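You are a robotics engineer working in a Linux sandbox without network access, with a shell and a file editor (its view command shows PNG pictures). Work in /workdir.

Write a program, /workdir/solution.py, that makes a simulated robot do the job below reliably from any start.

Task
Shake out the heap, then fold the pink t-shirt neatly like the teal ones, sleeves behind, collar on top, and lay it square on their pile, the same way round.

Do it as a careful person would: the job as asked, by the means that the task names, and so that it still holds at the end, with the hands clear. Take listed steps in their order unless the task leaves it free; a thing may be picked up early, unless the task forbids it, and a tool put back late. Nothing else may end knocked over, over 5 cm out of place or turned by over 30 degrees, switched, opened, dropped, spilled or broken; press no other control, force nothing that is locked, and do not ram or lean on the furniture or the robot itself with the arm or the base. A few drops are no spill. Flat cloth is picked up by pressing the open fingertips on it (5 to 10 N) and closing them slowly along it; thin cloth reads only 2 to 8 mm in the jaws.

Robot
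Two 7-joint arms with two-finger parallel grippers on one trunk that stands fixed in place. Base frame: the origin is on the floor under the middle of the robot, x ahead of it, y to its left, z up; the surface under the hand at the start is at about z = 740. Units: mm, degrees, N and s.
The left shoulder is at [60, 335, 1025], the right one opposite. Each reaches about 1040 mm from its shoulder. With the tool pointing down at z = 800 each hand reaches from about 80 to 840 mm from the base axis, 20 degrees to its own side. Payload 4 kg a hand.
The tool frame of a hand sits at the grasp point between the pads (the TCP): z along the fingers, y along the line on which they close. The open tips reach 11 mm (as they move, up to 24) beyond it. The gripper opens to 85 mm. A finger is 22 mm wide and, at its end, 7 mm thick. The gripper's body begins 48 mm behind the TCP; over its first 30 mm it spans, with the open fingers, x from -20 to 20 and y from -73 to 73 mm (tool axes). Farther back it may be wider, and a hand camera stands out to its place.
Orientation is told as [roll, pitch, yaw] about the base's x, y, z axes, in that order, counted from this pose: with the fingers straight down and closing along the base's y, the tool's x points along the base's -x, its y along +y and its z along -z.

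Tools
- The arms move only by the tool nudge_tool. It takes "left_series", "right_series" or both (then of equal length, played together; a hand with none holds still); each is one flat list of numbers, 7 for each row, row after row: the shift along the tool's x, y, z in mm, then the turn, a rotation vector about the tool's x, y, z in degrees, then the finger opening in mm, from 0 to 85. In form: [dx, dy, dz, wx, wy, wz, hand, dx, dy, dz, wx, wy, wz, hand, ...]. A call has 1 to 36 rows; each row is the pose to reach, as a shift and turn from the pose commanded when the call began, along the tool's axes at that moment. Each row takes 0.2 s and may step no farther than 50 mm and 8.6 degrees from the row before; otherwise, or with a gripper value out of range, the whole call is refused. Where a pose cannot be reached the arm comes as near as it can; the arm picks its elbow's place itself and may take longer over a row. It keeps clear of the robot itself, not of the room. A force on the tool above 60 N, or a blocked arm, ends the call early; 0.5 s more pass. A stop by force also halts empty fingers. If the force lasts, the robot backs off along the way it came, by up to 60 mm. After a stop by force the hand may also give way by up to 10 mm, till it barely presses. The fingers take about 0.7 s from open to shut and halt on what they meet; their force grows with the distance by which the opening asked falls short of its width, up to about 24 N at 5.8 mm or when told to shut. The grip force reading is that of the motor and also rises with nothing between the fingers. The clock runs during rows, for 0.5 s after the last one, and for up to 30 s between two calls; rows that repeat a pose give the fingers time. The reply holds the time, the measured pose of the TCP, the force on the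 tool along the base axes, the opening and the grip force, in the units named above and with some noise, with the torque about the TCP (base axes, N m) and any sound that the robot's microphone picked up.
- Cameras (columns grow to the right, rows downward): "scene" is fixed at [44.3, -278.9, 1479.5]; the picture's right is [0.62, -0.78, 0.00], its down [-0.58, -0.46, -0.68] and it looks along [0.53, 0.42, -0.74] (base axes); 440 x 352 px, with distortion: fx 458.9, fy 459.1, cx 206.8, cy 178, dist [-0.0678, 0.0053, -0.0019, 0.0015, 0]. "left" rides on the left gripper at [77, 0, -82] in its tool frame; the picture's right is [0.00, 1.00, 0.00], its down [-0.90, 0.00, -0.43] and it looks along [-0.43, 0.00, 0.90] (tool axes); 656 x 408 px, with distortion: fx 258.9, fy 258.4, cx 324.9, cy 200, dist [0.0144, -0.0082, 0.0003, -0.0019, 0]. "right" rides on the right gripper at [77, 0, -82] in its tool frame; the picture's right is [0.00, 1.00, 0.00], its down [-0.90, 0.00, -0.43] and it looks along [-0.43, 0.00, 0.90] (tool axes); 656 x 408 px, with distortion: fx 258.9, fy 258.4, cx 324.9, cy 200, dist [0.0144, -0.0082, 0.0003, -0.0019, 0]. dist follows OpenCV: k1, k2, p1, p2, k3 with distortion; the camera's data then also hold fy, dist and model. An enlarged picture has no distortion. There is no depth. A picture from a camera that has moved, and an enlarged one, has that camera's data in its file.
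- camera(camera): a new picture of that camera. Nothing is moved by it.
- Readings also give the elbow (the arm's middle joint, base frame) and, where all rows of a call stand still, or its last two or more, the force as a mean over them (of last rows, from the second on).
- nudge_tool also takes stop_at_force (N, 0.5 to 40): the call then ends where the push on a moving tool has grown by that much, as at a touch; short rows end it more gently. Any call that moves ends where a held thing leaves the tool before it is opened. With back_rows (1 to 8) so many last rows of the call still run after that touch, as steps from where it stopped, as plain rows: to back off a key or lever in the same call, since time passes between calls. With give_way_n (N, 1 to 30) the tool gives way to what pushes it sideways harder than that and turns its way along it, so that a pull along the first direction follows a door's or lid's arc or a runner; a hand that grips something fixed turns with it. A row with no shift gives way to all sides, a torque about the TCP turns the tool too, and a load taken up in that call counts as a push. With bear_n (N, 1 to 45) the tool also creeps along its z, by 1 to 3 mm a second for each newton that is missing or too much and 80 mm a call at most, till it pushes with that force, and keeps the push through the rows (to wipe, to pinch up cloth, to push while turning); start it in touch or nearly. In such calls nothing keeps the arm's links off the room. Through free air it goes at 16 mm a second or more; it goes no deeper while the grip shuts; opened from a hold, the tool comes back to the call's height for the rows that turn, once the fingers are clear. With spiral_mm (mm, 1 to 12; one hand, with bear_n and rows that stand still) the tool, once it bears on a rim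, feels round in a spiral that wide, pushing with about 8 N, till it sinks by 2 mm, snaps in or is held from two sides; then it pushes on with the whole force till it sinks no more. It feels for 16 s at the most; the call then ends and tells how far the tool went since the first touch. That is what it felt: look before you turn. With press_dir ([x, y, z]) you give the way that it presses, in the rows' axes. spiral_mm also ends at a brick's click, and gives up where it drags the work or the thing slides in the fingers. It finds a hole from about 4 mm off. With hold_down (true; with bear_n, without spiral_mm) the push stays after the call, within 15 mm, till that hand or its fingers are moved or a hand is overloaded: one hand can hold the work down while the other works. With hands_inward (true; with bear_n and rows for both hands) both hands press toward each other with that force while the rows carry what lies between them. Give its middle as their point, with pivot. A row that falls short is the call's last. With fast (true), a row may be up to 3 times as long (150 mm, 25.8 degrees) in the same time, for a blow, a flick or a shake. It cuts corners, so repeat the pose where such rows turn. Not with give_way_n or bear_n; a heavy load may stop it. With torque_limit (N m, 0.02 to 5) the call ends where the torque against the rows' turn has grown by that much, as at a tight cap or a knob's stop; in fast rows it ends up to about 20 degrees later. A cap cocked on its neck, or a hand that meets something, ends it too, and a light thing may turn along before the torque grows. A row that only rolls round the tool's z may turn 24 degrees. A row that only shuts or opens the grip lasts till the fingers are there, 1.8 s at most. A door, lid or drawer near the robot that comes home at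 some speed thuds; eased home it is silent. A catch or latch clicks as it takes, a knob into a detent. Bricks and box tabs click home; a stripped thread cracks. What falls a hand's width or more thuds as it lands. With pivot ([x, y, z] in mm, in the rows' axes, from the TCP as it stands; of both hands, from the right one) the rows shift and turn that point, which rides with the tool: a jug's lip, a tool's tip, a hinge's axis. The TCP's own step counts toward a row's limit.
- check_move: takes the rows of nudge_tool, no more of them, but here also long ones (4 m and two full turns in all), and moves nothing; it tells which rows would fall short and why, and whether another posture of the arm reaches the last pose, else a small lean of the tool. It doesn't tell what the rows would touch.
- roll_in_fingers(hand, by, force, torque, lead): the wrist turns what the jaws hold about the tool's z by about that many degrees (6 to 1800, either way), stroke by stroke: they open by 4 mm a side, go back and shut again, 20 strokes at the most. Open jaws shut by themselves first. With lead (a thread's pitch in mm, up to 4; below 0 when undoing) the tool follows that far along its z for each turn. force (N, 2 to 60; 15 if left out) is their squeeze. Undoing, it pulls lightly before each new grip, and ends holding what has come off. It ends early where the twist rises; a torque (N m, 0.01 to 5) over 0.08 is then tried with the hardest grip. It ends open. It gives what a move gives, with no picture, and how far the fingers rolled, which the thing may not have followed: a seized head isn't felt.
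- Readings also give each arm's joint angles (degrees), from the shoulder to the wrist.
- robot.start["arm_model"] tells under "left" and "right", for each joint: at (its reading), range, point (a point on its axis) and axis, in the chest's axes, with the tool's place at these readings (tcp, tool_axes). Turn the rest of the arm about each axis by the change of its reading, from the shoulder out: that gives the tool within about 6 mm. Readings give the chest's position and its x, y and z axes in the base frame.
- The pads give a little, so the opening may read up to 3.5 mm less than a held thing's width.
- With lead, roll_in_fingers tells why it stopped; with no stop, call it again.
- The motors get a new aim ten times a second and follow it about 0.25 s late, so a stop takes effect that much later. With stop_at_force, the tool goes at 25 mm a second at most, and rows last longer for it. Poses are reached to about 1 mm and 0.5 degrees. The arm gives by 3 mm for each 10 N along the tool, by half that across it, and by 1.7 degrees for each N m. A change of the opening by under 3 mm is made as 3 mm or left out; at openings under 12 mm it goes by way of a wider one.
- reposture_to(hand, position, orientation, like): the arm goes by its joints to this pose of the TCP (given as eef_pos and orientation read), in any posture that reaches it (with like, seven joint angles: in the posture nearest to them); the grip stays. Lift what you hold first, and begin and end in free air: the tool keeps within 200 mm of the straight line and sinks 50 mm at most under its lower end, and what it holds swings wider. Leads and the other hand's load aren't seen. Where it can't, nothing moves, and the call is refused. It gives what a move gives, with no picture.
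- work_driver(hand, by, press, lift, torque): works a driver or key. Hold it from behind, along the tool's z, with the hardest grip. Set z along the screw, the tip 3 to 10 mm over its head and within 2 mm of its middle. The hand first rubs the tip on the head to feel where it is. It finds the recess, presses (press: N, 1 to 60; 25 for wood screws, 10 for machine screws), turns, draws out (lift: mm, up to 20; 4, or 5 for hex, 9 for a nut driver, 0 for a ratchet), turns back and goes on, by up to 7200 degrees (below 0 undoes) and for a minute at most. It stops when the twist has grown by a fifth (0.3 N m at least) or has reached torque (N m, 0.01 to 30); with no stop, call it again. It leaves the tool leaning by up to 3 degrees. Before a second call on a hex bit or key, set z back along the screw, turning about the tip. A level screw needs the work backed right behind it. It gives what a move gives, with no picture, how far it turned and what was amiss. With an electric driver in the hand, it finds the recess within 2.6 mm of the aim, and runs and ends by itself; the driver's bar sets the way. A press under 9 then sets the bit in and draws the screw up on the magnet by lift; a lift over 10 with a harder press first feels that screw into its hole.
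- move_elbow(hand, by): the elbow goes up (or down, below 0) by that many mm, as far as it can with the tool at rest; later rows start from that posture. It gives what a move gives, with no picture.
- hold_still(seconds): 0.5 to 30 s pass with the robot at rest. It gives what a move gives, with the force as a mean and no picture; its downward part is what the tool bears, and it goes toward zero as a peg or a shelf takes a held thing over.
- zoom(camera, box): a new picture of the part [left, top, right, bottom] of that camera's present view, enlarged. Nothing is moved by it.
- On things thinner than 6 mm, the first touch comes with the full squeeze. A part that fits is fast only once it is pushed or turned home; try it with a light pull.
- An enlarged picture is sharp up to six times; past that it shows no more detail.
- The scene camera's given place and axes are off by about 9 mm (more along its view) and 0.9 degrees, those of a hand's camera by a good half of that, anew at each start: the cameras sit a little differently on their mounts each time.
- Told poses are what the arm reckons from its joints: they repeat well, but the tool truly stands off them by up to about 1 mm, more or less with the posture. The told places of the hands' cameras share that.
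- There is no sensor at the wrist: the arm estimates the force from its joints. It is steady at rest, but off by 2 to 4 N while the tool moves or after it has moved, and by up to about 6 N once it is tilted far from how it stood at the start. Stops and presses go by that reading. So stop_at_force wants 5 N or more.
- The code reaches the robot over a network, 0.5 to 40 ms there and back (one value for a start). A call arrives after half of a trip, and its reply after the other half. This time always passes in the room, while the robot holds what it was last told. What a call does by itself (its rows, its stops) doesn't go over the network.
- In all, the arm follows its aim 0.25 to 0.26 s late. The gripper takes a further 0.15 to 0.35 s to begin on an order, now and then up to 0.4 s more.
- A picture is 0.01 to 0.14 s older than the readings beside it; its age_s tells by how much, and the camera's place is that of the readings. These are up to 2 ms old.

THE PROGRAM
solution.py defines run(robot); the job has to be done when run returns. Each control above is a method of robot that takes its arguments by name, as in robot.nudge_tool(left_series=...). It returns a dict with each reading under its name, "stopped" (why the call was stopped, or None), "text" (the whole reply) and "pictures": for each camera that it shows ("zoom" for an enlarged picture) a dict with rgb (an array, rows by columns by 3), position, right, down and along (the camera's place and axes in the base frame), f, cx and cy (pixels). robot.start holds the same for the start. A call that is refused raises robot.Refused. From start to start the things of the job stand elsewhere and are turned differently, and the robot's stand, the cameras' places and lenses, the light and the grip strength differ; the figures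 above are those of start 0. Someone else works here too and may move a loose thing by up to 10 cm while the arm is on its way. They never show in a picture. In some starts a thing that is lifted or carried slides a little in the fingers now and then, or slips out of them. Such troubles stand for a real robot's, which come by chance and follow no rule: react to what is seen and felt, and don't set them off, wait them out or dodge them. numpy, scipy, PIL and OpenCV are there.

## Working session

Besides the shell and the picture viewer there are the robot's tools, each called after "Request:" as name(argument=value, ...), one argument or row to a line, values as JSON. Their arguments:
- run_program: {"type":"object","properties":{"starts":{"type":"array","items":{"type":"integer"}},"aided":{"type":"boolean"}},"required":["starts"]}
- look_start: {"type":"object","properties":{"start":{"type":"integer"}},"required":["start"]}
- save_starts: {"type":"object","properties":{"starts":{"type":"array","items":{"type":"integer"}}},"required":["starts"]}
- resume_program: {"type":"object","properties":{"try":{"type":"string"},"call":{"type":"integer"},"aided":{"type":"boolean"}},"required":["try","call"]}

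Start 0 reads:
clock: 0.0
left_eef_pos: [434.2, 150.8, 1065.6]
left_orientation: [0.0, 0.0, 0.0]
left_ft_force: [0.0, 0.0, 0.0]
left_ft_torque: [0.0, 0.0, 0.0]
left_gripper_width: 85.3
left_finger_force: 0.0
left_joint angles: [-1.1, 18.2, -36.8, 84.9, 10.9, 80.6, 143.8]
left_elbow: [188.2, 339.1, 1426.1]
right_eef_pos: [434.5, -150.4, 1059.8]
right_orientation: [0.0, 0.0, 0.1]
right_ft_force: [0.0, 0.0, 0.0]
right_ft_torque: [0.0, 0.0, 0.0]
right_gripper_width: 85.3
right_finger_force: 0.1
right_joint angles: [-6.3, 20.2, -45.1, 85.6, 14.4, 80.2, 140.6]
right_elbow: [199.1, -353.1, 1421.0]
chest position: [-0.0, 0.1, 1024.8]
chest axes: [[1.0, 0.0004, 0.0], [-0.0004, 1.0, 0.0], [0.0, 0.0, 1.0]]
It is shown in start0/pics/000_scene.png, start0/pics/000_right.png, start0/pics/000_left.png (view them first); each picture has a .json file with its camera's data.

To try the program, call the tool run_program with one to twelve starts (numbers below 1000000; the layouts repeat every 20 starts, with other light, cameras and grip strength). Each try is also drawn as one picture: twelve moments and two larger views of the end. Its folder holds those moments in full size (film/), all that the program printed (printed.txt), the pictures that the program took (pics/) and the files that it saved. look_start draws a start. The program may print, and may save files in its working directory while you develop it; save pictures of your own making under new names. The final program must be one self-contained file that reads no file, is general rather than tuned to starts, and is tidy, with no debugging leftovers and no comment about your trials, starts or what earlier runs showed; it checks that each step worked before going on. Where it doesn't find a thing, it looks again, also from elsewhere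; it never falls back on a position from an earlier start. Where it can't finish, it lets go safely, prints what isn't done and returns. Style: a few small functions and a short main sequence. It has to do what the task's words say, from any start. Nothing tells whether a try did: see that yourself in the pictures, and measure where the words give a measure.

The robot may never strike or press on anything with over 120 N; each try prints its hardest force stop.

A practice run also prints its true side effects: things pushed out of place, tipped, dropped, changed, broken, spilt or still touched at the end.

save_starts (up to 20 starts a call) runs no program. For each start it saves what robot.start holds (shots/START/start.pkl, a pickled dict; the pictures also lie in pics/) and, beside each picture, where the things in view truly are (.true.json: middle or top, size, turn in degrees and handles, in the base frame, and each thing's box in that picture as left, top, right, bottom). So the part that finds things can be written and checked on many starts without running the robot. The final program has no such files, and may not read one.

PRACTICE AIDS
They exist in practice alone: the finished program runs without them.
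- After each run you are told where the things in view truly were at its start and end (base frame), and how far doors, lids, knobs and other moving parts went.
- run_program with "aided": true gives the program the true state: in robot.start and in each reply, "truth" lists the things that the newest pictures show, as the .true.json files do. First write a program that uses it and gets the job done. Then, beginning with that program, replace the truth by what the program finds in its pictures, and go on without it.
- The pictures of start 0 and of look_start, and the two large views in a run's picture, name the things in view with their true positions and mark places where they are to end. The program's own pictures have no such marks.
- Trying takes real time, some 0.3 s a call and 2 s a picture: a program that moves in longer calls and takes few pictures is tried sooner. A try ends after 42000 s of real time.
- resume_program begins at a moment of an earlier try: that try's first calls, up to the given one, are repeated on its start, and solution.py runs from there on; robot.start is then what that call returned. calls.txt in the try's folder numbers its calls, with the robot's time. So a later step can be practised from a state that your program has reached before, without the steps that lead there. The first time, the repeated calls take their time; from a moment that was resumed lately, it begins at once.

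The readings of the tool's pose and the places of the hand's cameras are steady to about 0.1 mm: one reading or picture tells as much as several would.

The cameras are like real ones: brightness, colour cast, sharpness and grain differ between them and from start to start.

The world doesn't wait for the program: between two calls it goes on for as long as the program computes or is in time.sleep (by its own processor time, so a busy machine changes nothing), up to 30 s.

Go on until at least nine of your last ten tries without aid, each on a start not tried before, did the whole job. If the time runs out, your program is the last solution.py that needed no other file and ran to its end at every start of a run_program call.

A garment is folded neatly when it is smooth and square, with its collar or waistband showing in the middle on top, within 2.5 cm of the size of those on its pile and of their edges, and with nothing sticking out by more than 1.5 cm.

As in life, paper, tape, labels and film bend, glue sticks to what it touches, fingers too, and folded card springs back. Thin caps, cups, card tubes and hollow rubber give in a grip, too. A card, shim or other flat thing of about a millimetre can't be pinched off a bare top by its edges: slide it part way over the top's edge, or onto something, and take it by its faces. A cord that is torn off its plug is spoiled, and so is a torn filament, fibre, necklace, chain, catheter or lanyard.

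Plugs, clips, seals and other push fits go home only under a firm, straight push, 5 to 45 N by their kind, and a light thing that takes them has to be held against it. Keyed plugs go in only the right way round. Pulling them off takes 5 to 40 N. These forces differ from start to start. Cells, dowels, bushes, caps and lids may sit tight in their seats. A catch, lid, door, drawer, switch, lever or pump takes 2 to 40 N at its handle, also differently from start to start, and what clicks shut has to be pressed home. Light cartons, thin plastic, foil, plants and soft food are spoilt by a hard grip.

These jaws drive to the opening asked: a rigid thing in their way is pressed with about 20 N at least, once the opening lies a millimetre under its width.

```bash
cd /workdir; ls -laR . | head -50; cat start0/pics/*.json; nproc; free -g; python3 -c "import numpy, scipy, cv2, PIL; print(numpy.__version__, scipy.__version__, cv2.__version__, PIL.__version__)"; python3 --version; pip list 2>/dev/null
```

```text
.:
total 16
drwxr-xr-x  4 agent agent 4096 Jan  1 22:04 .
drwxr-xr-x 22 root  root  4096 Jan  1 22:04 ..
drwxr-xr-x  2 agent agent 4096 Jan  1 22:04 pics
drwxr-xr-x  3 agent agent 4096 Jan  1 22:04 start0

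./pics:
total 8
drwxr-xr-x 2 agent agent 4096 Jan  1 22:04 .
drwxr-xr-x 4 agent agent 4096 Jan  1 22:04 ..

./start0:
total 12
drwxr-xr-x 3 agent agent 4096 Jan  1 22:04 .
drwxr-xr-x 4 agent agent 4096 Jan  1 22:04 ..
drwxr-xr-x 2 agent agent 4096 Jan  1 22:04 pics

./start0/pics:
total 888
drwxr-xr-x 2 agent agent   4096 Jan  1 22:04 .
drwxr-xr-x 3 agent agent   4096 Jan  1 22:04 ..
-rw-r--r-- 1 agent agent    273 Jan  1  1970 000_left.json
-rw-r--r-- 1 agent agent 294564 Jan  1  1970 000_left.png
-rw-r--r-- 1 agent agent    270 Jan  1  1970 000_right.json
-rw-r--r-- 1 agent agent 370927 Jan  1  1970 000_right.png
-rw-r--r-- 1 agent agent    275 Jan  1  1970 000_scene.json
-rw-r--r-- 1 agent agent 220681 Jan  1  1970 000_scene.png
{"position": [356.3, 150.7, 1146.8], "right": [-0.0001, 1.0, 0.0006], "down": [0.9024, -0.0001, 0.4309], "along": [0.4309, 0.0006, -0.9024], "f": 258.9, "cx": 324.9, "cy": 200.0, "fy": 258.4, "dist": [0.0144, -0.0082, 0.0003, -0.0019, 0], "model": "radial", "age_s": 0.026}{"position": [357.3, -150.1, 1141.3], "right": [-0.0005, 1.0, 0.0009], "down": [0.9023, 0.0001, 0.431], "along": [0.431, 0.001, -0.9023], "f": 258.9, "cx": 324.9, "cy": 200.0, "fy": 258.4, "dist": [0.0144, -0.0082, 0.0003, -0.0019, 0], "model": "radial", "age_s": 0.023}{"position": [44.3, -278.9, 1479.5], "right": [0.6234, -0.7819, 0.0], "down": [-0.5752, -0.4586, -0.6773], "along": [0.5296, 0.4223, -0.7357], "f": 458.9, "cx": 206.8, "cy": 178.0, "fy": 459.1, "dist": [-0.0678, 0.0053, -0.0019, 0.0015, 0], "model": "radial", "age_s": 0.117}2
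               total        used        free      shared  buff/cache   available
Mem:               3           0           3           0           0           3
Swap:              0           0           0
2.3.5 1.16.1 4.12.0 12.3.0
Python 3.13.15
```

View /workdir/start0/pics/000_scene.png

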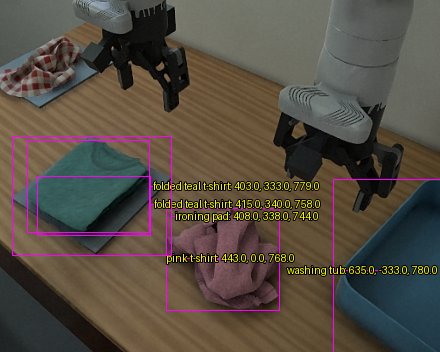

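View /workdir/start0/pics/000_right.png

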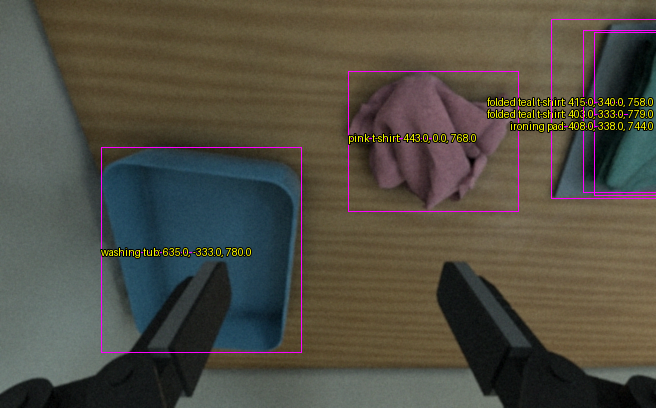

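View /workdir/start0/pics/000_left.png

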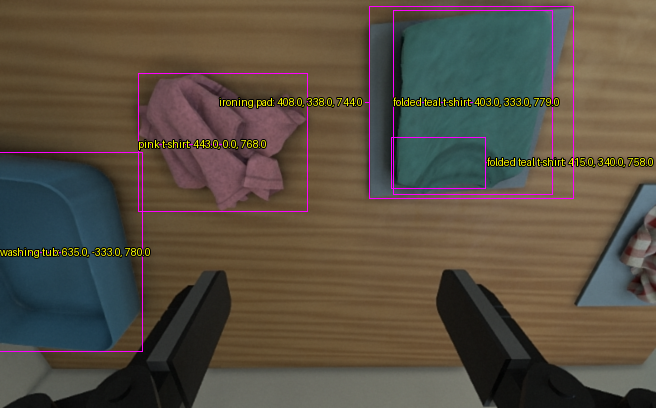

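Request:
save_starts(
  starts=[0,1,2,3,4,5,6,7,8,9,10,11,12,13,14,15,16,17,18,19],
)

```text
shots/0: start.pkl, pics/000_scene.true.json, pics/000_right.true.json, pics/000_left.true.json
shots/1: start.pkl, pics/000_scene.true.json, pics/000_right.true.json, pics/000_left.true.json
shots/2: start.pkl, pics/000_scene.true.json, pics/000_right.true.json, pics/000_left.true.json
shots/3: start.pkl, pics/000_scene.true.json, pics/000_right.true.json, pics/000_left.true.json
shots/4: start.pkl, pics/000_scene.true.json, pics/000_right.true.json, pics/000_left.true.json
shots/5: start.pkl, pics/000_scene.true.json, pics/000_right.true.json, pics/000_left.true.json
shots/6: start.pkl, pics/000_scene.true.json, pics/000_right.true.json, pics/000_left.true.json
shots/7: start.pkl, pics/000_scene.true.json, pics/000_right.true.json, pics/000_left.true.json
shots/8: start.pkl, pics/000_scene.true.json, pics/000_right.true.json, pics/000_left.true.json
shots/9: start.pkl, pics/000_scene.true.json, pics/000_right.true.json, pics/000_left.true.json
shots/10: start.pkl, pics/000_scene.true.json, pics/000_right.true.json, pics/000_left.true.json
shots/11: start.pkl, pics/000_scene.true.json, pics/000_right.true.json, pics/000_left.true.json
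shots/12: start.pkl, pics/000_scene.true.json, pics/000_right.true.json, pics/000_left.true.json
shots/13: start.pkl, pics/000_scene.true.json, pics/000_right.true.json, pics/000_left.true.json
shots/14: start.pkl, pics/000_scene.true.json, pics/000_right.true.json, pics/000_left.true.json
shots/15: start.pkl, pics/000_scene.true.json, pics/000_right.true.json, pics/000_left.true.json
shots/16: start.pkl, pics/000_scene.true.json, pics/000_right.true.json, pics/000_left.true.json
shots/17: start.pkl, pics/000_scene.true.json, pics/000_right.true.json, pics/000_left.true.json
shots/18: start.pkl, pics/000_scene.true.json, pics/000_right.true.json, pics/000_left.true.json
shots/19: start.pkl, pics/000_scene.true.json, pics/000_right.true.json, pics/000_left.true.json
```

```bash
cd /workdir; ls -R shots/0; cat shots/0/pics/*.true.json; python3 -c "
import pickle
d=pickle.load(open('shots/0/start.pkl','rb'))
for k,v in d.items():
    if k=='pictures':
        for c,p in v.items(): print(c,{a:(b.shape if hasattr(b,'shape') and a=='rgb' else b) for a,b in p.items()})
    else: print(k,repr(v))
"; which gcc g++ cc clang; python3 -c "help('modules')" 2>/dev/null | tail -80
```

```text
shots/0:
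pics
start.pkl

shots/0/pics:
000_left.json
000_left.png
000_left.true.json
000_right.json
000_right.png
000_right.true.json
000_scene.json
000_scene.png
000_scene.true.json
{"time_s": 0.0, "things": [{"name": "pink t-shirt", "centre": [443.0, 0.0, 768.0], "corners": [[360.0, -56.0, 778.0], [434.0, -120.0, 752.0], [541.0, 53.0, 751.0], [412.0, 122.0, 747.0]], "top_z": 813.0, "own_corners": [[466.0, -62.0, 742.0], [518.0, 13.0, 742.0], [522.0, 54.0, 741.0], [403.0, -85.0, 741.0]], "lies_open": 0.2, "neck": [401.0, 92.0, 742.0], "box": [138, 73, 307, 211]}, {"name": "folded teal t-shirt", "centre": [403.0, 333.0, 779.0], "size": [189.0, 229.0, 21.0], "yaw": -85.0, "tilt": 0, "foot_top_z": [769.0, 790.0], "box": [393, 10, 552, 194]}, {"name": "folded teal t-shirt", "centre": [415.0, 340.0, 758.0], "size": [189.0, 229.0, 21.0], "yaw": -87.0, "tilt": 0, "foot_top_z": [746.0, 770.0], "box": [391, 137, 485, 188]}, {"name": "ironing pad", "centre": [408.0, 338.0, 744.0], "size": [250.0, 240.0, 8.0], "yaw": -86.0, "tilt": 0, "foot_top_z": [740.0, 748.0], "box": [369, 6, 573, 198]}, {"name": "washing tub", "centre": [635.0, -333.0, 780.0], "size": [340.0, 250.0, 80.0], "yaw": 172.0, "tilt": 0, "foot_top_z": [740.0, 820.0], "box": [-16, 152, 142, 351]}]}{"time_s": 0.0, "things": [{"name": "pink t-shirt", "centre": [443.0, 0.0, 768.0], "corners": [[360.0, -56.0, 778.0], [434.0, -120.0, 752.0], [541.0, 53.0, 751.0], [412.0, 122.0, 747.0]], "top_z": 813.0, "own_corners": [[466.0, -62.0, 742.0], [518.0, 13.0, 742.0], [522.0, 54.0, 741.0], [403.0, -85.0, 741.0]], "lies_open": 0.2, "neck": [401.0, 92.0, 742.0], "box": [348, 71, 518, 211]}, {"name": "folded teal t-shirt", "centre": [403.0, 333.0, 779.0], "size": [189.0, 229.0, 21.0], "yaw": -85.0, "tilt": 0, "foot_top_z": [769.0, 790.0],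 "box": [594, 32, 661, 195]}, {"name": "folded teal t-shirt", "centre": [415.0, 340.0, 758.0], "size": [189.0, 229.0, 21.0], "yaw": -87.0, "tilt": 0, "foot_top_z": [746.0, 770.0], "box": [583, 30, 661, 192]}, {"name": "ironing pad", "centre": [408.0, 338.0, 744.0], "size": [250.0, 240.0, 8.0], "yaw": -86.0, "tilt": 0, "foot_top_z": [740.0, 748.0], "box": [551, 19, 661, 198]}, {"name": "washing tub", "centre": [635.0, -333.0, 780.0], "size": [340.0, 250.0, 80.0], "yaw": 172.0, "tilt": 0, "foot_top_z": [740.0, 820.0], "box": [101, 147, 301, 352]}]}{"time_s": 0.0, "things": [{"name": "pink t-shirt", "centre": [443.0, 0.0, 768.0], "corners": [[360.0, -56.0, 778.0], [434.0, -120.0, 752.0], [541.0, 53.0, 751.0], [412.0, 122.0, 747.0]], "top_z": 813.0, "own_corners": [[466.0, -62.0, 742.0], [518.0, 13.0, 742.0], [522.0, 54.0, 741.0], [403.0, -85.0, 741.0]], "lies_open": 0.2, "neck": [401.0, 92.0, 742.0], "box": [166, 208, 279, 310]}, {"name": "folded teal t-shirt", "centre": [403.0, 333.0, 779.0], "size": [189.0, 229.0, 21.0], "yaw": -85.0, "tilt": 0, "foot_top_z": [769.0, 790.0], "box": [27, 140, 149, 232]}, {"name": "folded teal t-shirt", "centre": [415.0, 340.0, 758.0], "size": [189.0, 229.0, 21.0], "yaw": -87.0, "tilt": 0, "foot_top_z": [746.0, 770.0], "box": [37, 176, 150, 235]}, {"name": "ironing pad", "centre": [408.0, 338.0, 744.0], "size": [250.0, 240.0, 8.0], "yaw": -86.0, "tilt": 0, "foot_top_z": [740.0, 748.0], "box": [12, 136, 171, 255]}, {"name": "washing tub", "centre": [635.0, -333.0, 780.0], "size": [340.0, 250.0, 80.0], "yaw": 172.0, "tilt": 0, "foot_top_z": [740.0, 820.0], "box": [333, 179, 444, 367]}]}stopped None
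text 'clock: 0.0\nleft_eef_pos: [434.2, 150.8, 1065.6]\nleft_orientation: [0.0, 0.0, 0.0]\nleft_ft_force: [0.0, 0.0, 0.0]\nleft_ft_torque: [0.0, 0.0, 0.0]\nleft_gripper_width: 85.3\nleft_finger_force: 0.0\nleft_joint angles: [-1.1, 18.2, -36.8, 84.9, 10.9, 80.6, 143.8]\nleft_elbow: [188.2, 339.1, 1426.1]\nright_eef_pos: [434.5, -150.4, 1059.8]\nright_orientation: [0.0, 0.0, 0.1]\nright_ft_force: [0.0, 0.0, 0.0]\nright_ft_torque: [0.0, 0.0, 0.0]\nright_gripper_width: 85.3\nright_finger_force: 0.1\nright_joint angles: [-6.3, 20.2, -45.1, 85.6, 14.4, 80.2, 140.6]\nright_elbow: [199.1, -353.1, 1421.0]\nchest position: [-0.0, 0.1, 1024.8]\nchest axes: [[1.0, 0.0004, 0.0], [-0.0004, 1.0, 0.0], [0.0, 0.0, 1.0]]'
clock 0.0
left_eef_pos [434.2, 150.8, 1065.6]
left_orientation [0.0, 0.0, 0.0]
left_ft_force [0.0, 0.0, 0.0]
left_ft_torque [0.0, 0.0, 0.0]
left_gripper_width 85.3
left_finger_force 0.0
left_joint angles [-1.1, 18.2, -36.8, 84.9, 10.9, 80.6, 143.8]
left_elbow [188.2, 339.1, 1426.1]
right_eef_pos [434.5, -150.4, 1059.8]
right_orientation [0.0, 0.0, 0.1]
right_ft_force [0.0, 0.0, 0.0]
right_ft_torque [0.0, 0.0, 0.0]
right_gripper_width 85.3
right_finger_force 0.1
right_joint angles [-6.3, 20.2, -45.1, 85.6, 14.4, 80.2, 140.6]
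right_elbow [199.1, -353.1, 1421.0]
chest position [-0.0, 0.1, 1024.8]
chest axes [[1.0, 0.0004, 0.0], [-0.0004, 1.0, 0.0], [0.0, 0.0, 1.0]]
scene {'position': array([  44.3, -278.9, 1479.5]), 'right': array([ 0.6234, -0.7819,  0.    ]), 'down': array([-0.5752, -0.4586, -0.6773]), 'along': array([ 0.5296,  0.4223, -0.7357]), 'f': 458.9, 'cx': 206.8, 'cy': 178.0, 'fy': 459.1, 'dist': array([-0.0678,  0.0053, -0.0019,  0.0015,  0.    ]), 'model': 'radial', 'age_s': 0.117, 'rgb': (352, 440, 3)}
right {'position': array([ 357.3, -150.1, 1141.3]), 'right': array([-5.e-04,  1.e+00,  9.e-04]), 'down': array([9.023e-01, 1.000e-04, 4.310e-01]), 'along': array([ 0.431 ,  0.001 , -0.9023]), 'f': 258.9, 'cx': 324.9, 'cy': 200.0, 'fy': 258.4, 'dist': array([ 0.0144, -0.0082,  0.0003, -0.0019,  0.    ]), 'model': 'radial', 'age_s': 0.023, 'rgb': (408, 656, 3)}
left {'position': array([ 356.3,  150.7, 1146.8]), 'right': array([-1.e-04,  1.e+00,  6.e-04]), 'down': array([ 9.024e-01, -1.000e-04,  4.309e-01]), 'along': array([ 4.309e-01,  6.000e-04, -9.024e-01]), 'f': 258.9, 'cx': 324.9, 'cy': 200.0, 'fy': 258.4, 'dist': array([ 0.0144, -0.0082,  0.0003, -0.0019,  0.    ]), 'model': 'radial', 'age_s': 0.026, 'rgb': (408, 656, 3)}
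arm_model {'left': {'at': [-1.06, 18.22, -36.8, 84.86, 10.93, 80.56, 143.83], 'range': [[-175.0, 175.0], [-126.0, 126.0], [-175.0, 175.0], [2.0, 145.0], [-175.0, 175.0], [-117.0, 117.0], [-175.0, 175.0]], 'point': [[60.0, 330.0, -128.4], [59.9, 335.4, 0.0], [125.6, 343.0, 199.8], [187.8, 339.0, 400.9], [350.3, 212.5, 367.8], [434.5, 150.7, 350.4], [434.4, 150.6, 182.9]], 'axis': [[0.0, 0.0, -1.0], [-0.0185, 0.9998, 0.0], [0.3127, 0.0058, 0.9498], [0.5541, 0.8111, -0.1873], [0.7964, -0.582, -0.1643], [0.59, 0.8074, -0.0003], [-0.0004, -0.0001, -1.0]], 'slides': [False, False, False, False, False, False, False], 'tcp': [434.3, 150.6, 40.9], 'tool_axes': [[-1.0, -0.0003, 0.0004], [-0.0003, 1.0, -0.0001], [-0.0004, -0.0001, -1.0]]}, 'right': {'at': [-6.3, 20.17, -45.09, 85.57, 14.35, 80.2, 140.57], 'range': [[-175.0, 175.0], [-126.0, 126.0], [-175.0, 175.0], [2.0, 145.0], [-175.0, 175.0], [-117.0, 117.0], [-175.0, 175.0]], 'point': [[60.0, -330.0, -128.4], [59.4, -335.3, 0.0], [130.8, -349.6, 197.5], [199.2, -352.7, 396.5], [354.0, -217.1, 362.6], [434.5, -150.7, 344.6], [434.4, -150.5, 177.1]], 'axis': [[0.0, 0.0, 1.0], [0.1097, 0.994, 0.0], [-0.3427, 0.0378, -0.9387], [-0.5834, 0.7746, 0.2442], [-0.7607, -0.6265, 0.1701], [-0.6357, 0.7719, -0.0001], [-0.0001, 0.0, 1.0]], 'slides': [False, False, False, False, False, False, False], 'tcp': [434.4, -150.5, 35.1], 'tool_axes': [[-1.0, -0.0008, -0.0001], [-0.0008, 1.0, 0.0], [0.0001, 0.0, -1.0]]}}
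__future__          _string             fileinput           resource
__hello__           _strptime           fnmatch             rlcompleter
__phello__          _struct             fractions           robot_link
_abc                _suggestions        fsspec              runpy
_aix_support        _symtable           ftplib              sched
_android_support    _sysconfig          functools           scipy
_apple_support      _sysconfigdata__linux_x86_64-linux-gnu gc                  secrets
_ast                _testbuffer         genericpath         select
_asyncio            _testcapi           getopt              selectors
_bisect             _testclinic         getpass             shelve
_blake2             _testclinic_limited gettext             shlex
_bz2                _testexternalinspection glfw                shutil
_codecs             _testimportmultiple glob                signal
_codecs_cn          _testinternalcapi   graphlib            site
_codecs_hk          _testlimitedcapi    grp                 smtplib
_codecs_iso2022     _testmultiphase     gzip                socket
_codecs_jp          _testsinglephase    hashlib             socketserver
_codecs_kr          _thread             heapq               sqlite3
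_codecs_tw          _threading_local    hmac                sre_compile
_collections        _tokenize           html                sre_constants
_collections_abc    _tracemalloc        http                sre_parse
_colorize           _typing             idlelib             ssl
_compat_pickle      _uuid               imaplib             stat
_compression        _warnings           importlib           statistics
_contextvars        _weakref            importlib_resources string
_csv                _weakrefset         inspect             stringprep
_ctypes             _xxtestfuzz         io                  struct
_ctypes_test        _zoneinfo           ipaddress           subprocess
_curses             abc                 itertools           symtable
_curses_panel       absl                json                sys
_datetime           antigravity         keyword             sysconfig
_dbm                argparse            linecache           syslog
_decimal            array               locale              tabnanny
_elementtree        ast                 logging             tarfile
_functools          asyncio             lzma                tempfile
_gdbm               atexit              mailbox             termios
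_hashlib            base64              marshal             test
_heapq              bdb                 math                textwrap
_imp                binascii            mimetypes           this
_interpchannels     bisect              mmap                threading
_interpqueues       builtins            modulefinder        time
_interpreters       bz2                 mujoco              timeit
_io                 cProfile            multiprocessing     tkinter
_ios_support        calendar            netrc               token
_json               cmath               ntpath              tokenize
_locale             cmd                 nturl2path          tomllib
_lsprof             code                numbers             trace
_lzma               codecs              numpy               traceback
_markupbase         codeop              opcode              tracemalloc
_md5                collections         operator            tty
_multibytecodec     colorsys            optparse            turtle
_multiprocessing    compileall          os                  turtledemo
_opcode             concurrent          pathlib             types
_opcode_metadata    configparser        pdb                 typing
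_operator           contextlib          pickle              typing_extensions
_osx_support        contextvars         pickletools         unicodedata
_pickle             copy                pkgutil             unittest
_posixshmem         copyreg             platform            urllib
_posixsubprocess    csv                 plistlib            uuid
_py_abc             ctypes              poplib              venv
_pydatetime         curses              posix               warnings
_pydecimal          cv2                 posixpath           wave
_pyio               dataclasses         pprint              weakref
_pylong             datetime            profile             webbrowser
_pyrepl             dbm                 pstats              wsgiref
_queue              decimal             pty                 xml
_random             difflib             pwd                 xmlrpc
_sha1               dis                 py_compile          xxlimited
_sha2               doctest             pyclbr              xxlimited_35
_sha3               email               pydoc               xxsubtype
_signal             encodings           pydoc_data          zipapp
_sitebuiltins       ensurepip           pyexpat             zipfile
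_socket             enum                queue               zipimport
_sqlite3            errno               quopri              zipp
_sre                etils               random              zlib
_ssl                faulthandler        re                  zoneinfo

Enter any module name to get more help.  Or, type "modules spam" to search
for modules whose name or summary contain the string "spam".
which: no gcc in (/usr/local/sbin:/usr/local/bin:/usr/sbin:/usr/bin:/sbin:/bin)
which: no g++ in (/usr/local/sbin:/usr/local/bin:/usr/sbin:/usr/bin:/sbin:/bin)
which: no cc in (/usr/local/sbin:/usr/local/bin:/usr/sbin:/usr/bin:/sbin:/bin)
which: no clang in (/usr/local/sbin:/usr/local/bin:/usr/sbin:/usr/bin:/sbin:/bin)
```

```bash
cd /workdir; mkdir -p dev view; cat > dev/mont.py <<'E'
import pickle, numpy as np, cv2
ims=[]
for s in range(20):
    d=pickle.load(open(f'shots/{s}/start.pkl','rb'))
    im=d['pictures']['scene']['rgb'].copy()
    cv2.putText(im,str(s),(5,25),0,0.8,(255,255,0),2)
    ims.append(im)
    print(s, im.shape, np.round(d['pictures']['scene']['position']), d['pictures']['scene']['f'], d['left_eef_pos'], d['right_eef_pos'], d['pictures']['left']['rgb'].shape, d['pictures']['left']['f'])
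H=max(i.shape[0] for i in ims);W=max(i.shape[1] for i in ims)
ims=[np.pad(i,((0,H-i.shape[0]),(0,W-i.shape[1]),(0,0))) for i in ims]
M=np.vstack([np.hstack(ims[r*4:r*4+4]) for r in range(5)])
cv2.imwrite('view/scenes.png',M[...,::-1])
E
python3 dev/mont.py
```

```text
0 (352, 440, 3) [  44. -279. 1480.] 458.9 [434.2, 150.8, 1065.6] [434.5, -150.4, 1059.8] (408, 656, 3) 258.9
1 (352, 440, 3) [ 789. -160. 1474.] 458.9 [450.3, 93.6, 1054.0] [460.8, -287.4, 1077.5] (408, 656, 3) 258.9
2 (352, 440, 3) [ 804. -378. 1355.] 458.9 [443.1, 124.2, 1056.8] [488.4, -239.2, 1028.4] (408, 656, 3) 258.9
3 (352, 440, 3) [ 722. -433. 1494.] 458.9 [376.2, 1.0, 1053.7] [415.9, -445.1, 1077.5] (408, 656, 3) 258.9
4 (352, 440, 3) [ 770.  -28. 1519.] 439.4 [429.0, 166.9, 1093.7] [481.3, -252.1, 1069.3] (408, 656, 3) 258.9
5 (352, 440, 3) [ 879.  211. 1354.] 458.9 [506.1, 198.0, 1032.2] [438.7, -137.8, 1100.0] (408, 656, 3) 258.9
6 (352, 440, 3) [ 859. -374. 1386.] 458.9 [423.0, 181.1, 1104.5] [455.6, -296.6, 1078.3] (408, 656, 3) 258.9
7 (352, 440, 3) [ 868.  306. 1285.] 458.9 [423.3, 180.1, 1083.0] [510.8, -184.7, 1011.6] (408, 656, 3) 258.9
8 (352, 440, 3) [ 770. -219. 1543.] 412.0 [449.3, 97.8, 1070.8] [484.0, -409.7, 1011.5] (408, 656, 3) 258.9
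9 (352, 440, 3) [ 887. -166. 1353.] 458.9 [493.4, 227.8, 1024.9] [423.5, -179.1, 1072.3] (408, 656, 3) 258.9
10 (352, 440, 3) [ 820.  -89. 1431.] 458.9 [448.8, 97.9, 1059.1] [458.8, -291.8, 1041.0] (408, 656, 3) 258.9
11 (352, 440, 3) [ 820. -276. 1491.] 458.9 [442.7, 126.3, 1050.7] [451.9, -302.4, 1104.8] (408, 656, 3) 258.9
12 (352, 440, 3) [ 861. -291. 1459.] 428.8 [517.4, 165.9, 1003.5] [434.8, -326.9, 1098.5] (408, 656, 3) 258.9
13 (352, 440, 3) [ 165.  426. 1426.] 458.9 [514.5, 175.5, 998.4] [464.0, -282.4, 1034.8] (408, 656, 3) 258.9
14 (352, 440, 3) [ 891. -152. 1394.] 458.9 [513.7, 177.5, 1025.3] [491.6, -231.9, 1032.9] (408, 656, 3) 258.9
15 (352, 440, 3) [ 815. -306. 1430.] 458.9 [439.4, 133.9, 1088.8] [449.1, -306.3, 1036.6] (408, 656, 3) 258.9
16 (352, 440, 3) [ 736. -312. 1469.] 458.9 [523.2, 146.6, 1033.8] [494.6, -226.1, 1061.6] (408, 656, 3) 258.9
17 (352, 440, 3) [ 857. -434. 1283.] 458.9 [526.6, 134.0, 1006.0] [475.7, -263.8, 1041.6] (408, 656, 3) 258.9
18 (352, 440, 3) [ 899.   15. 1353.] 458.9 [441.8, 128.0, 1041.6] [418.3, -191.2, 1103.7] (408, 656, 3) 258.9
19 (352, 440, 3) [ 795. -381. 1446.] 458.9 [444.6, 117.8, 1097.3] [441.0, -318.3, 1090.9] (408, 656, 3) 258.9
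```

View /workdir/view/scenes.png

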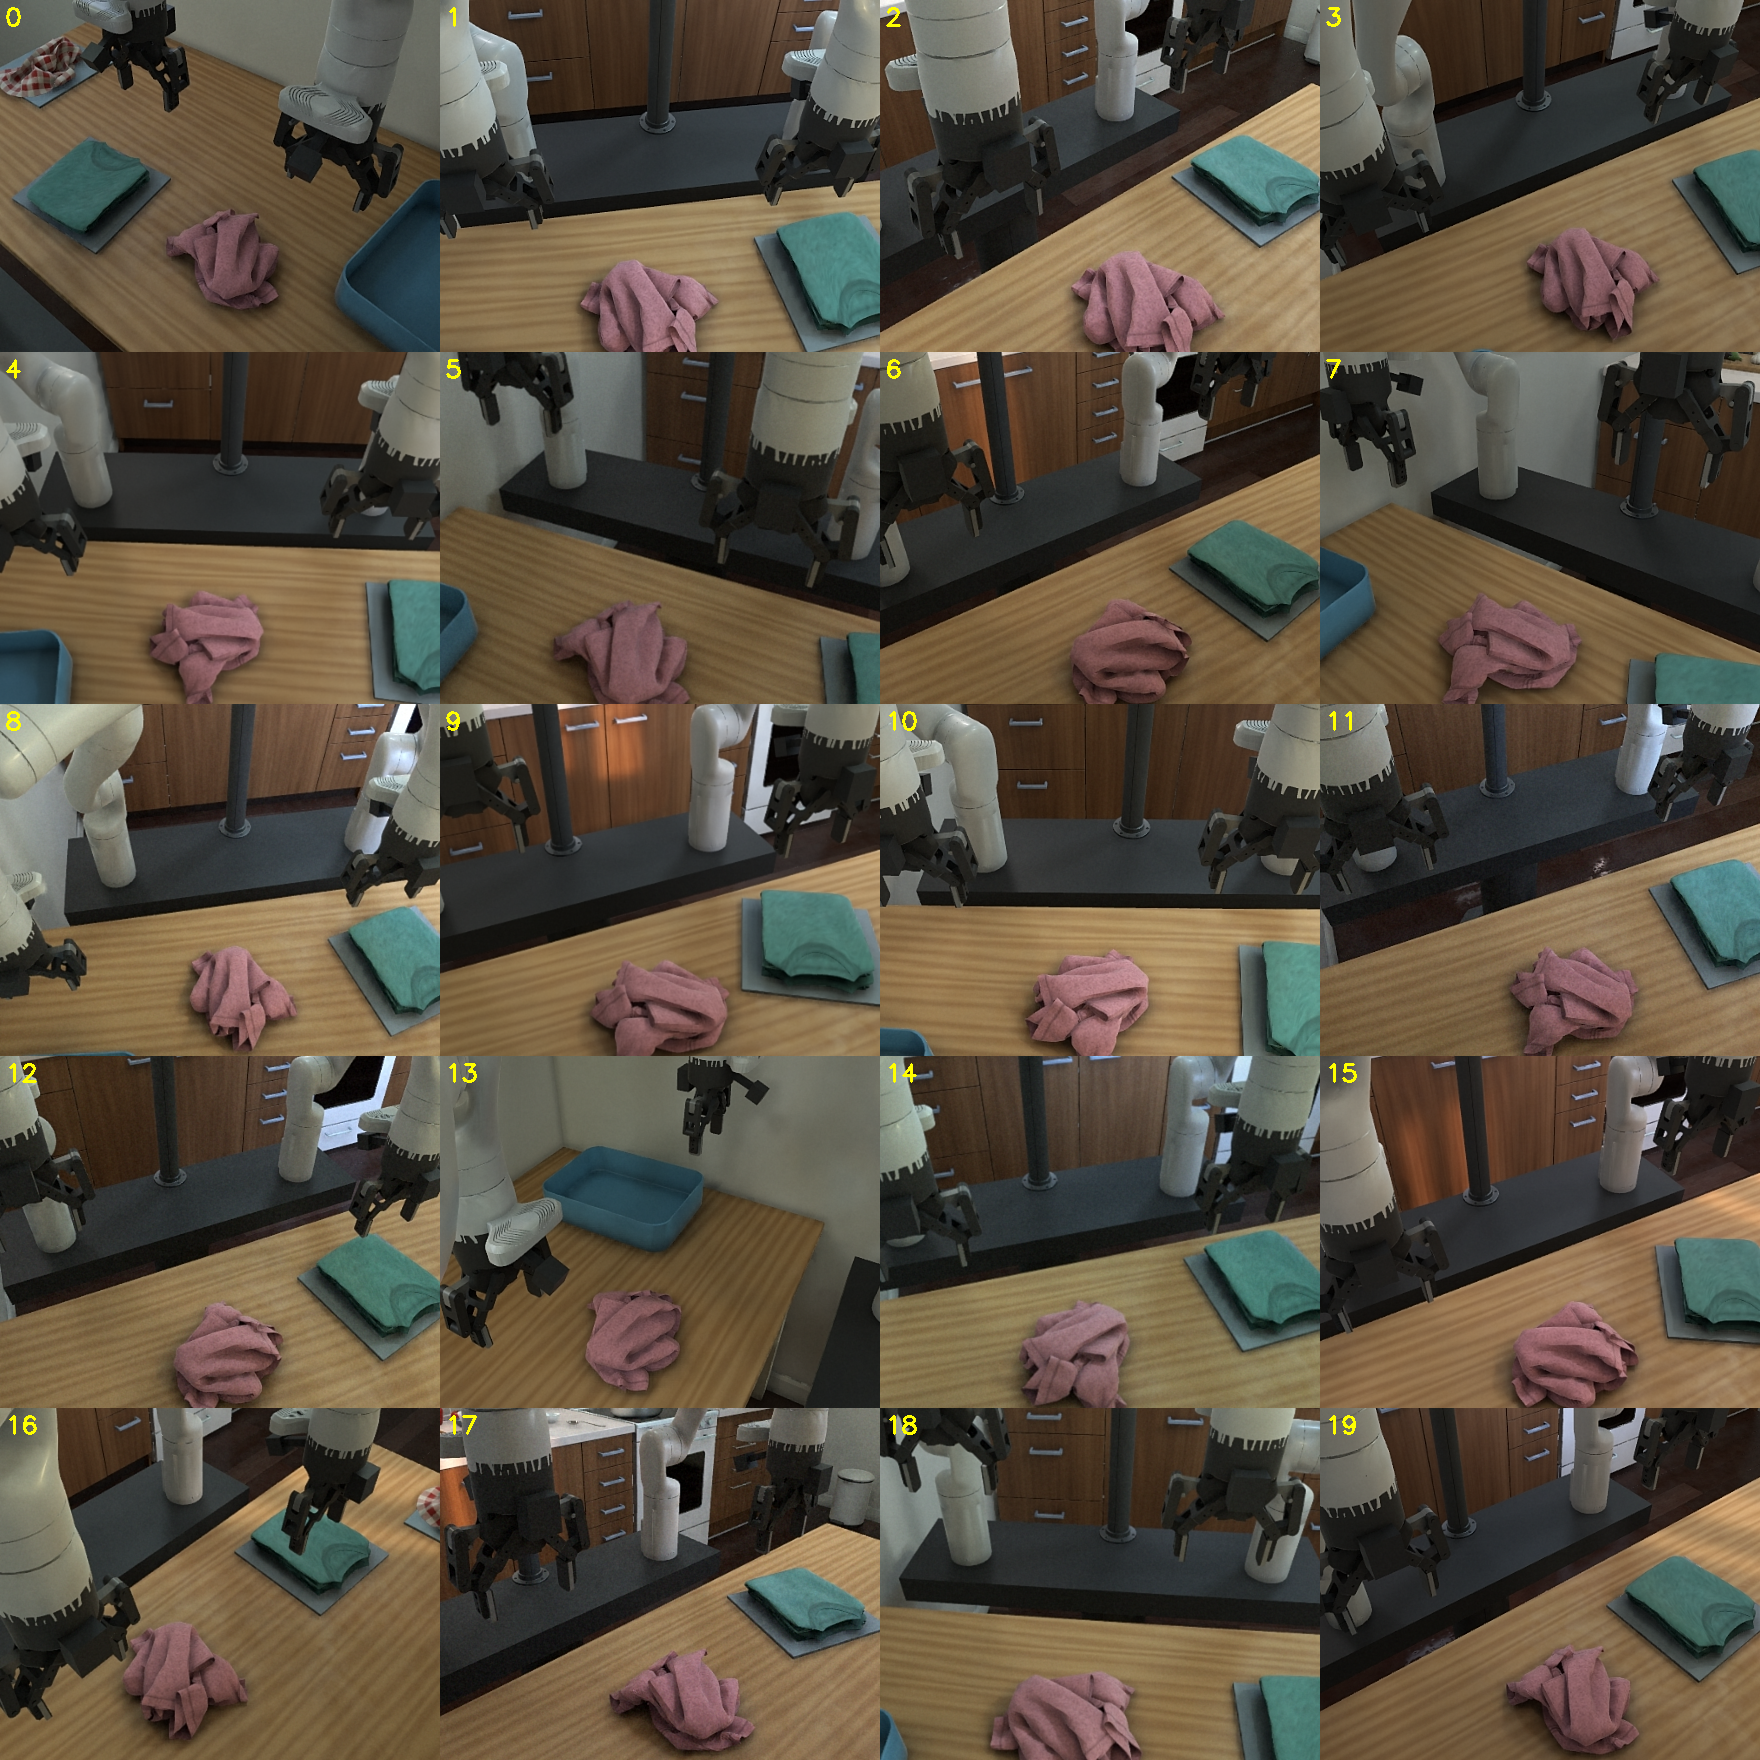

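```bash
cd /workdir; cat > dev/lay.py <<'E'
import json,glob
for s in range(20):
    T={}
    for f in glob.glob(f'shots/{s}/pics/*.true.json'):
        for t in json.load(open(f))['things']:
            T[(t['name'],tuple(t['centre']))]=t
    print('---',s)
    for k,t in sorted(T.items()):
        print('  ',{a:b for a,b in t.items() if a not in('box','tilt','corners')})
E
python3 dev/lay.py | sed "s/\.0//g; s/'//g"
```

```text
--- 0
   {name: folded teal t-shirt, centre: [403, 333, 779], size: [189, 229, 21], yaw: -85, foot_top_z: [769, 790]}
   {name: folded teal t-shirt, centre: [415, 340, 758], size: [189, 229, 21], yaw: -87, foot_top_z: [746, 770]}
   {name: ironing pad, centre: [408, 338, 744], size: [250, 240, 8], yaw: -86, foot_top_z: [740, 748]}
   {name: pink t-shirt, centre: [443, 0, 768], top_z: 813, own_corners: [[466, -62, 742], [518, 13, 742], [522, 54, 741], [403, -85, 741]], lies_open: 0.2, neck: [401, 92, 742]}
   {name: washing tub, centre: [635, -333, 780], size: [340, 250, 80], yaw: 172, foot_top_z: [740, 820]}
--- 1
   {name: folded teal t-shirt, centre: [417, 257, 779], size: [189, 229, 21], yaw: -84, foot_top_z: [769, 790]}
   {name: folded teal t-shirt, centre: [429, 265, 758], size: [189, 229, 21], yaw: -87, foot_top_z: [746, 770]}
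   {name: ironing pad, centre: [421, 262, 744], size: [250, 240, 8], yaw: -86, foot_top_z: [740, 748]}
   {name: pink t-shirt, centre: [440, -101, 768], top_z: 813, own_corners: [[450, -165, 742], [517, -103, 742], [530, -64, 741], [384, -175, 741]], lies_open: 0.21, neck: [418, -1, 742]}
   {name: washing tub, centre: [674, -431, 780], size: [340, 250, 80], yaw: 176, foot_top_z: [740, 820]}
--- 2
   {name: folded teal t-shirt, centre: [461, 344, 779], size: [189, 229, 21], yaw: -96, foot_top_z: [769, 790]}
   {name: folded teal t-shirt, centre: [471, 342, 758], size: [189, 229, 21], yaw: -98, foot_top_z: [746, 770]}
   {name: ironing pad, centre: [466, 348, 744], size: [250, 240, 8], yaw: -97, foot_top_z: [740, 748]}
   {name: pink t-shirt, centre: [533, -48, 768], top_z: 813, own_corners: [[493, -100, 742], [584, -105, 742], [620, -87, 741], [440, -58, 741]], lies_open: 0.2, neck: [589, 37, 742]}
--- 3
   {name: folded teal t-shirt, centre: [447, 236, 779], size: [189, 229, 21], yaw: -98, foot_top_z: [769, 790]}
   {name: folded teal t-shirt, centre: [457, 232, 758], size: [189, 229, 21], yaw: -101, foot_top_z: [746, 770]}
   {name: ironing pad, centre: [452, 240, 744], size: [250, 240, 8], yaw: -99, foot_top_z: [740, 748]}
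   {name: pink t-shirt, centre: [435, -149, 768], top_z: 813, own_corners: [[412, -211, 742], [501, -189, 742], [531, -162, 741], [349, -186, 741]], lies_open: 0.21, neck: [465, -52, 742]}
   {name: washing tub, centre: [653, -472, 780], size: [340, 250, 80], yaw: -176, foot_top_z: [740, 820]}
--- 4
   {name: folded teal t-shirt, centre: [416, 388, 779], size: [189, 229, 21], yaw: -95, foot_top_z: [769, 790]}
   {name: folded teal t-shirt, centre: [425, 386, 758], size: [189, 229, 21], yaw: -98, foot_top_z: [746, 770]}
   {name: ironing pad, centre: [421, 392, 744], size: [250, 240, 8], yaw: -96, foot_top_z: [740, 748]}
   {name: pink t-shirt, centre: [430, -37, 768], top_z: 813, own_corners: [[365, -27, 742], [405, -110, 742], [438, -133, 741], [375, 39, 741]], lies_open: 0.2, neck: [531, -45, 742]}
   {name: washing tub, centre: [634, -388, 780], size: [340, 250, 80], yaw: -172, foot_top_z: [740, 820]}
--- 5
   {name: folded teal t-shirt, centre: [419, 442, 779], size: [189, 229, 21], yaw: -78, foot_top_z: [769, 790]}
   {name: folded teal t-shirt, centre: [430, 454, 758], size: [189, 229, 21], yaw: -81, foot_top_z: [746, 770]}
   {name: ironing pad, centre: [423, 447, 744], size: [250, 240, 8], yaw: -79, foot_top_z: [740, 748]}
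   {name: pink t-shirt, centre: [489, 21, 768], top_z: 813, own_corners: [[479, 86, 742], [412, 22, 742], [401, -17, 741], [545, 96, 741]], lies_open: 0.2, neck: [513, -78, 742]}
--- 6
   {name: folded teal t-shirt, centre: [480, 283, 779], size: [189, 229, 21], yaw: -85, foot_top_z: [769, 790]}
   {name: folded teal t-shirt, centre: [492, 290, 758], size: [189, 229, 21], yaw: -87, foot_top_z: [746, 770]}
   {name: ironing pad, centre: [485, 288, 744], size: [250, 240, 8], yaw: -86, foot_top_z: [740, 748]}
   {name: pink t-shirt, centre: [499, -47, 768], top_z: 813, own_corners: [[554, -81, 742], [550, 11, 742], [529, 45, 741], [518, -138, 741]], lies_open: 0.2, neck: [409, 1, 742]}
   {name: washing tub, centre: [692, -397, 780], size: [340, 250, 80], yaw: -180, foot_top_z: [740, 820]}
--- 7
   {name: folded teal t-shirt, centre: [448, 325, 779], size: [189, 229, 21], yaw: -68, foot_top_z: [769, 790]}
   {name: folded teal t-shirt, centre: [456, 333, 758], size: [189, 229, 21], yaw: -71, foot_top_z: [746, 770]}
   {name: ironing pad, centre: [451, 331, 744], size: [250, 240, 8], yaw: -69, foot_top_z: [740, 748]}
   {name: pink t-shirt, centre: [479, 12, 768], top_z: 813, own_corners: [[414, 15, 742], [462, -63, 742], [497, -83, 741], [418, 82, 741]], lies_open: 0.2, neck: [581, 14, 742]}
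   {name: washing tub, centre: [694, -333, 780], size: [340, 250, 80], yaw: -174, foot_top_z: [740, 820]}
--- 8
   {name: folded teal t-shirt, centre: [422, 273, 779], size: [189, 229, 21], yaw: -77, foot_top_z: [769, 790]}
   {name: folded teal t-shirt, centre: [433, 285, 758], size: [189, 229, 21], yaw: -80, foot_top_z: [746, 770]}
   {name: ironing pad, centre: [426, 279, 744], size: [250, 240, 8], yaw: -78, foot_top_z: [740, 748]}
   {name: pink t-shirt, centre: [435, -99, 768], top_z: 813, own_corners: [[409, -160, 742], [499, -141, 742], [530, -115, 741], [348, -133, 741]], lies_open: 0.2, neck: [468, -3, 742]}
   {name: washing tub, centre: [692, -431, 780], size: [340, 250, 80], yaw: 174, foot_top_z: [740, 820]}
--- 9
   {name: folded teal t-shirt, centre: [444, 331, 779], size: [189, 229, 21], yaw: -120, foot_top_z: [769, 790]}
   {name: folded teal t-shirt, centre: [453, 334, 758], size: [189, 229, 21], yaw: -123, foot_top_z: [746, 770]}
   {name: ironing pad, centre: [451, 333, 744], size: [250, 240, 8], yaw: -122, foot_top_z: [740, 748]}
   {name: pink t-shirt, centre: [484, 19, 768], top_z: 813, own_corners: [[442, 69, 742], [417, -19, 742], [427, -58, 741], [493, 112, 741]], lies_open: 0.2, neck: [555, -54, 742]}
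   {name: washing tub, centre: [687, -342, 780], size: [340, 250, 80], yaw: 178, foot_top_z: [740, 820]}
--- 10
   {name: folded teal t-shirt, centre: [431, 280, 779], size: [189, 229, 21], yaw: -99, foot_top_z: [769, 790]}
   {name: folded teal t-shirt, centre: [441, 277, 758], size: [189, 229, 21], yaw: -101, foot_top_z: [746, 770]}
   {name: ironing pad, centre: [437, 284, 744], size: [250, 240, 8], yaw: -100, foot_top_z: [740, 748]}
   {name: pink t-shirt, centre: [429, -90, 768], top_z: 813, own_corners: [[364, -98, 742], [424, -167, 742], [463, -180, 741], [357, -31, 741]], lies_open: 0.2, neck: [529, -71, 742]}
   {name: washing tub, centre: [683, -444, 780], size: [340, 250, 80], yaw: 179, foot_top_z: [740, 820]}
--- 11
   {name: folded teal t-shirt, centre: [497, 285, 779], size: [189, 229, 21], yaw: -94, foot_top_z: [769, 790]}
   {name: folded teal t-shirt, centre: [507, 284, 758], size: [189, 229, 21], yaw: -97, foot_top_z: [746, 770]}
   {name: ironing pad, centre: [503, 289, 744], size: [250, 240, 8], yaw: -96, foot_top_z: [740, 748]}
   {name: pink t-shirt, centre: [536, -80, 768], top_z: 813, own_corners: [[502, -23, 742], [463, -106, 742], [466, -147, 741], [560, 10, 741]], lies_open: 0.2, neck: [593, -164, 742]}
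--- 12
   {name: folded teal t-shirt, centre: [484, 264, 779], size: [189, 229, 21], yaw: -79, foot_top_z: [769, 790]}
   {name: folded teal t-shirt, centre: [495, 276, 758], size: [189, 229, 21], yaw: -82, foot_top_z: [746, 770]}
   {name: ironing pad, centre: [488, 270, 744], size: [250, 240, 8], yaw: -81, foot_top_z: [740, 748]}
   {name: pink t-shirt, centre: [500, -94, 768], top_z: 813, own_corners: [[563, -113, 742], [535, -26, 742], [506, 2, 741], [542, -177, 741]], lies_open: 0.2, neck: [401, -71, 742]}
--- 13
   {name: folded teal t-shirt, centre: [404, 338, 779], size: [189, 229, 21], yaw: -100, foot_top_z: [769, 790]}
   {name: folded teal t-shirt, centre: [414, 335, 758], size: [189, 229, 21], yaw: -102, foot_top_z: [746, 770]}
   {name: ironing pad, centre: [410, 342, 744], size: [250, 240, 8], yaw: -101, foot_top_z: [740, 748]}
   {name: pink t-shirt, centre: [481, -35, 768], top_z: 813, own_corners: [[420, -9, 742], [438, -99, 742], [465, -130, 741], [447, 52, 741]], lies_open: 0.2, neck: [577, -68, 742]}
   {name: washing tub, centre: [707, -375, 780], size: [340, 250, 80], yaw: -179, foot_top_z: [740, 820]}
--- 14
   {name: folded teal t-shirt, centre: [420, 350, 779], size: [189, 229, 21], yaw: -88, foot_top_z: [769, 790]}
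   {name: folded teal t-shirt, centre: [430, 354, 758], size: [189, 229, 21], yaw: -91, foot_top_z: [746, 770]}
   {name: ironing pad, centre: [425, 355, 744], size: [250, 240, 8], yaw: -90, foot_top_z: [740, 748]}
   {name: pink t-shirt, centre: [479, -41, 768], top_z: 813, own_corners: [[415, -53, 742], [480, -118, 742], [519, -129, 741], [403, 13, 741]], lies_open: 0.2, neck: [578, -15, 742]}
   {name: washing tub, centre: [727, -384, 780], size: [340, 250, 80], yaw: -174, foot_top_z: [740, 820]}
--- 15
   {name: folded teal t-shirt, centre: [456, 294, 779], size: [189, 229, 21], yaw: -123, foot_top_z: [769, 790]}
   {name: folded teal t-shirt, centre: [464, 296, 758], size: [189, 229, 21], yaw: -125, foot_top_z: [746, 770]}
   {name: ironing pad, centre: [462, 295, 744], size: [250, 240, 8], yaw: -124, foot_top_z: [740, 748]}
   {name: pink t-shirt, centre: [447, -48, 768], top_z: 813, own_corners: [[494, -94, 742], [509, -3, 742], [495, 35, 741], [448, -142, 741]], lies_open: 0.2, neck: [369, 17, 742]}
   {name: washing tub, centre: [698, -401, 780], size: [340, 250, 80], yaw: -180, foot_top_z: [740, 820]}
--- 16
   {name: folded teal t-shirt, centre: [411, 373, 779], size: [189, 229, 21], yaw: -92, foot_top_z: [769, 790]}
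   {name: folded teal t-shirt, centre: [421, 374, 758], size: [189, 229, 21], yaw: -95, foot_top_z: [746, 770]}
   {name: ironing pad, centre: [416, 377, 744], size: [250, 240, 8], yaw: -93, foot_top_z: [740, 748]}
   {name: pink t-shirt, centre: [430, -44, 768], top_z: 813, own_corners: [[373, -77, 742], [456, -117, 742], [496, -114, 741], [340, -19, 741]], lies_open: 0.2, neck: [515, 13, 742]}
   {name: washing tub, centre: [683, -395, 780], size: [340, 250, 80], yaw: -178, foot_top_z: [740, 820]}
--- 17
   {name: folded teal t-shirt, centre: [475, 361, 779], size: [189, 229, 21], yaw: -108, foot_top_z: [769, 790]}
   {name: folded teal t-shirt, centre: [484, 363, 758], size: [189, 229, 21], yaw: -111, foot_top_z: [746, 770]}
   {name: ironing pad, centre: [481, 364, 744], size: [250, 240, 8], yaw: -109, foot_top_z: [740, 748]}
   {name: pink t-shirt, centre: [499, -33, 768], top_z: 813, own_corners: [[545, 13, 742], [455, 31, 742], [417, 18, 741], [592, -35, 741]], lies_open: 0.2, neck: [431, -109, 742]}
   {name: washing tub, centre: [711, -373, 780], size: [340, 250, 80], yaw: -178, foot_top_z: [740, 820]}
--- 18
   {name: folded teal t-shirt, centre: [503, 327, 779], size: [189, 229, 21], yaw: -90, foot_top_z: [769, 790]}
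   {name: folded teal t-shirt, centre: [513, 330, 758], size: [189, 229, 21], yaw: -92, foot_top_z: [746, 770]}
   {name: ironing pad, centre: [508, 332, 744], size: [250, 240, 8], yaw: -91, foot_top_z: [740, 748]}
   {name: pink t-shirt, centre: [497, -48, 768], top_z: 813, own_corners: [[545, -93, 742], [559, -2, 742], [544, 36, 741], [499, -141, 741]], lies_open: 0.2, neck: [418, 16, 742]}
--- 19
   {name: folded teal t-shirt, centre: [474, 236, 779], size: [189, 229, 21], yaw: -87, foot_top_z: [769, 790]}
   {name: folded teal t-shirt, centre: [485, 241, 758], size: [189, 229, 21], yaw: -90, foot_top_z: [746, 770]}
   {name: ironing pad, centre: [479, 241, 744], size: [250, 240, 8], yaw: -88, foot_top_z: [740, 748]}
   {name: pink t-shirt, centre: [499, -83, 768], top_z: 813, own_corners: [[545, -37, 742], [455, -19, 742], [417, -32, 741], [592, -85, 741]], lies_open: 0.2, neck: [431, -159, 742]}
```

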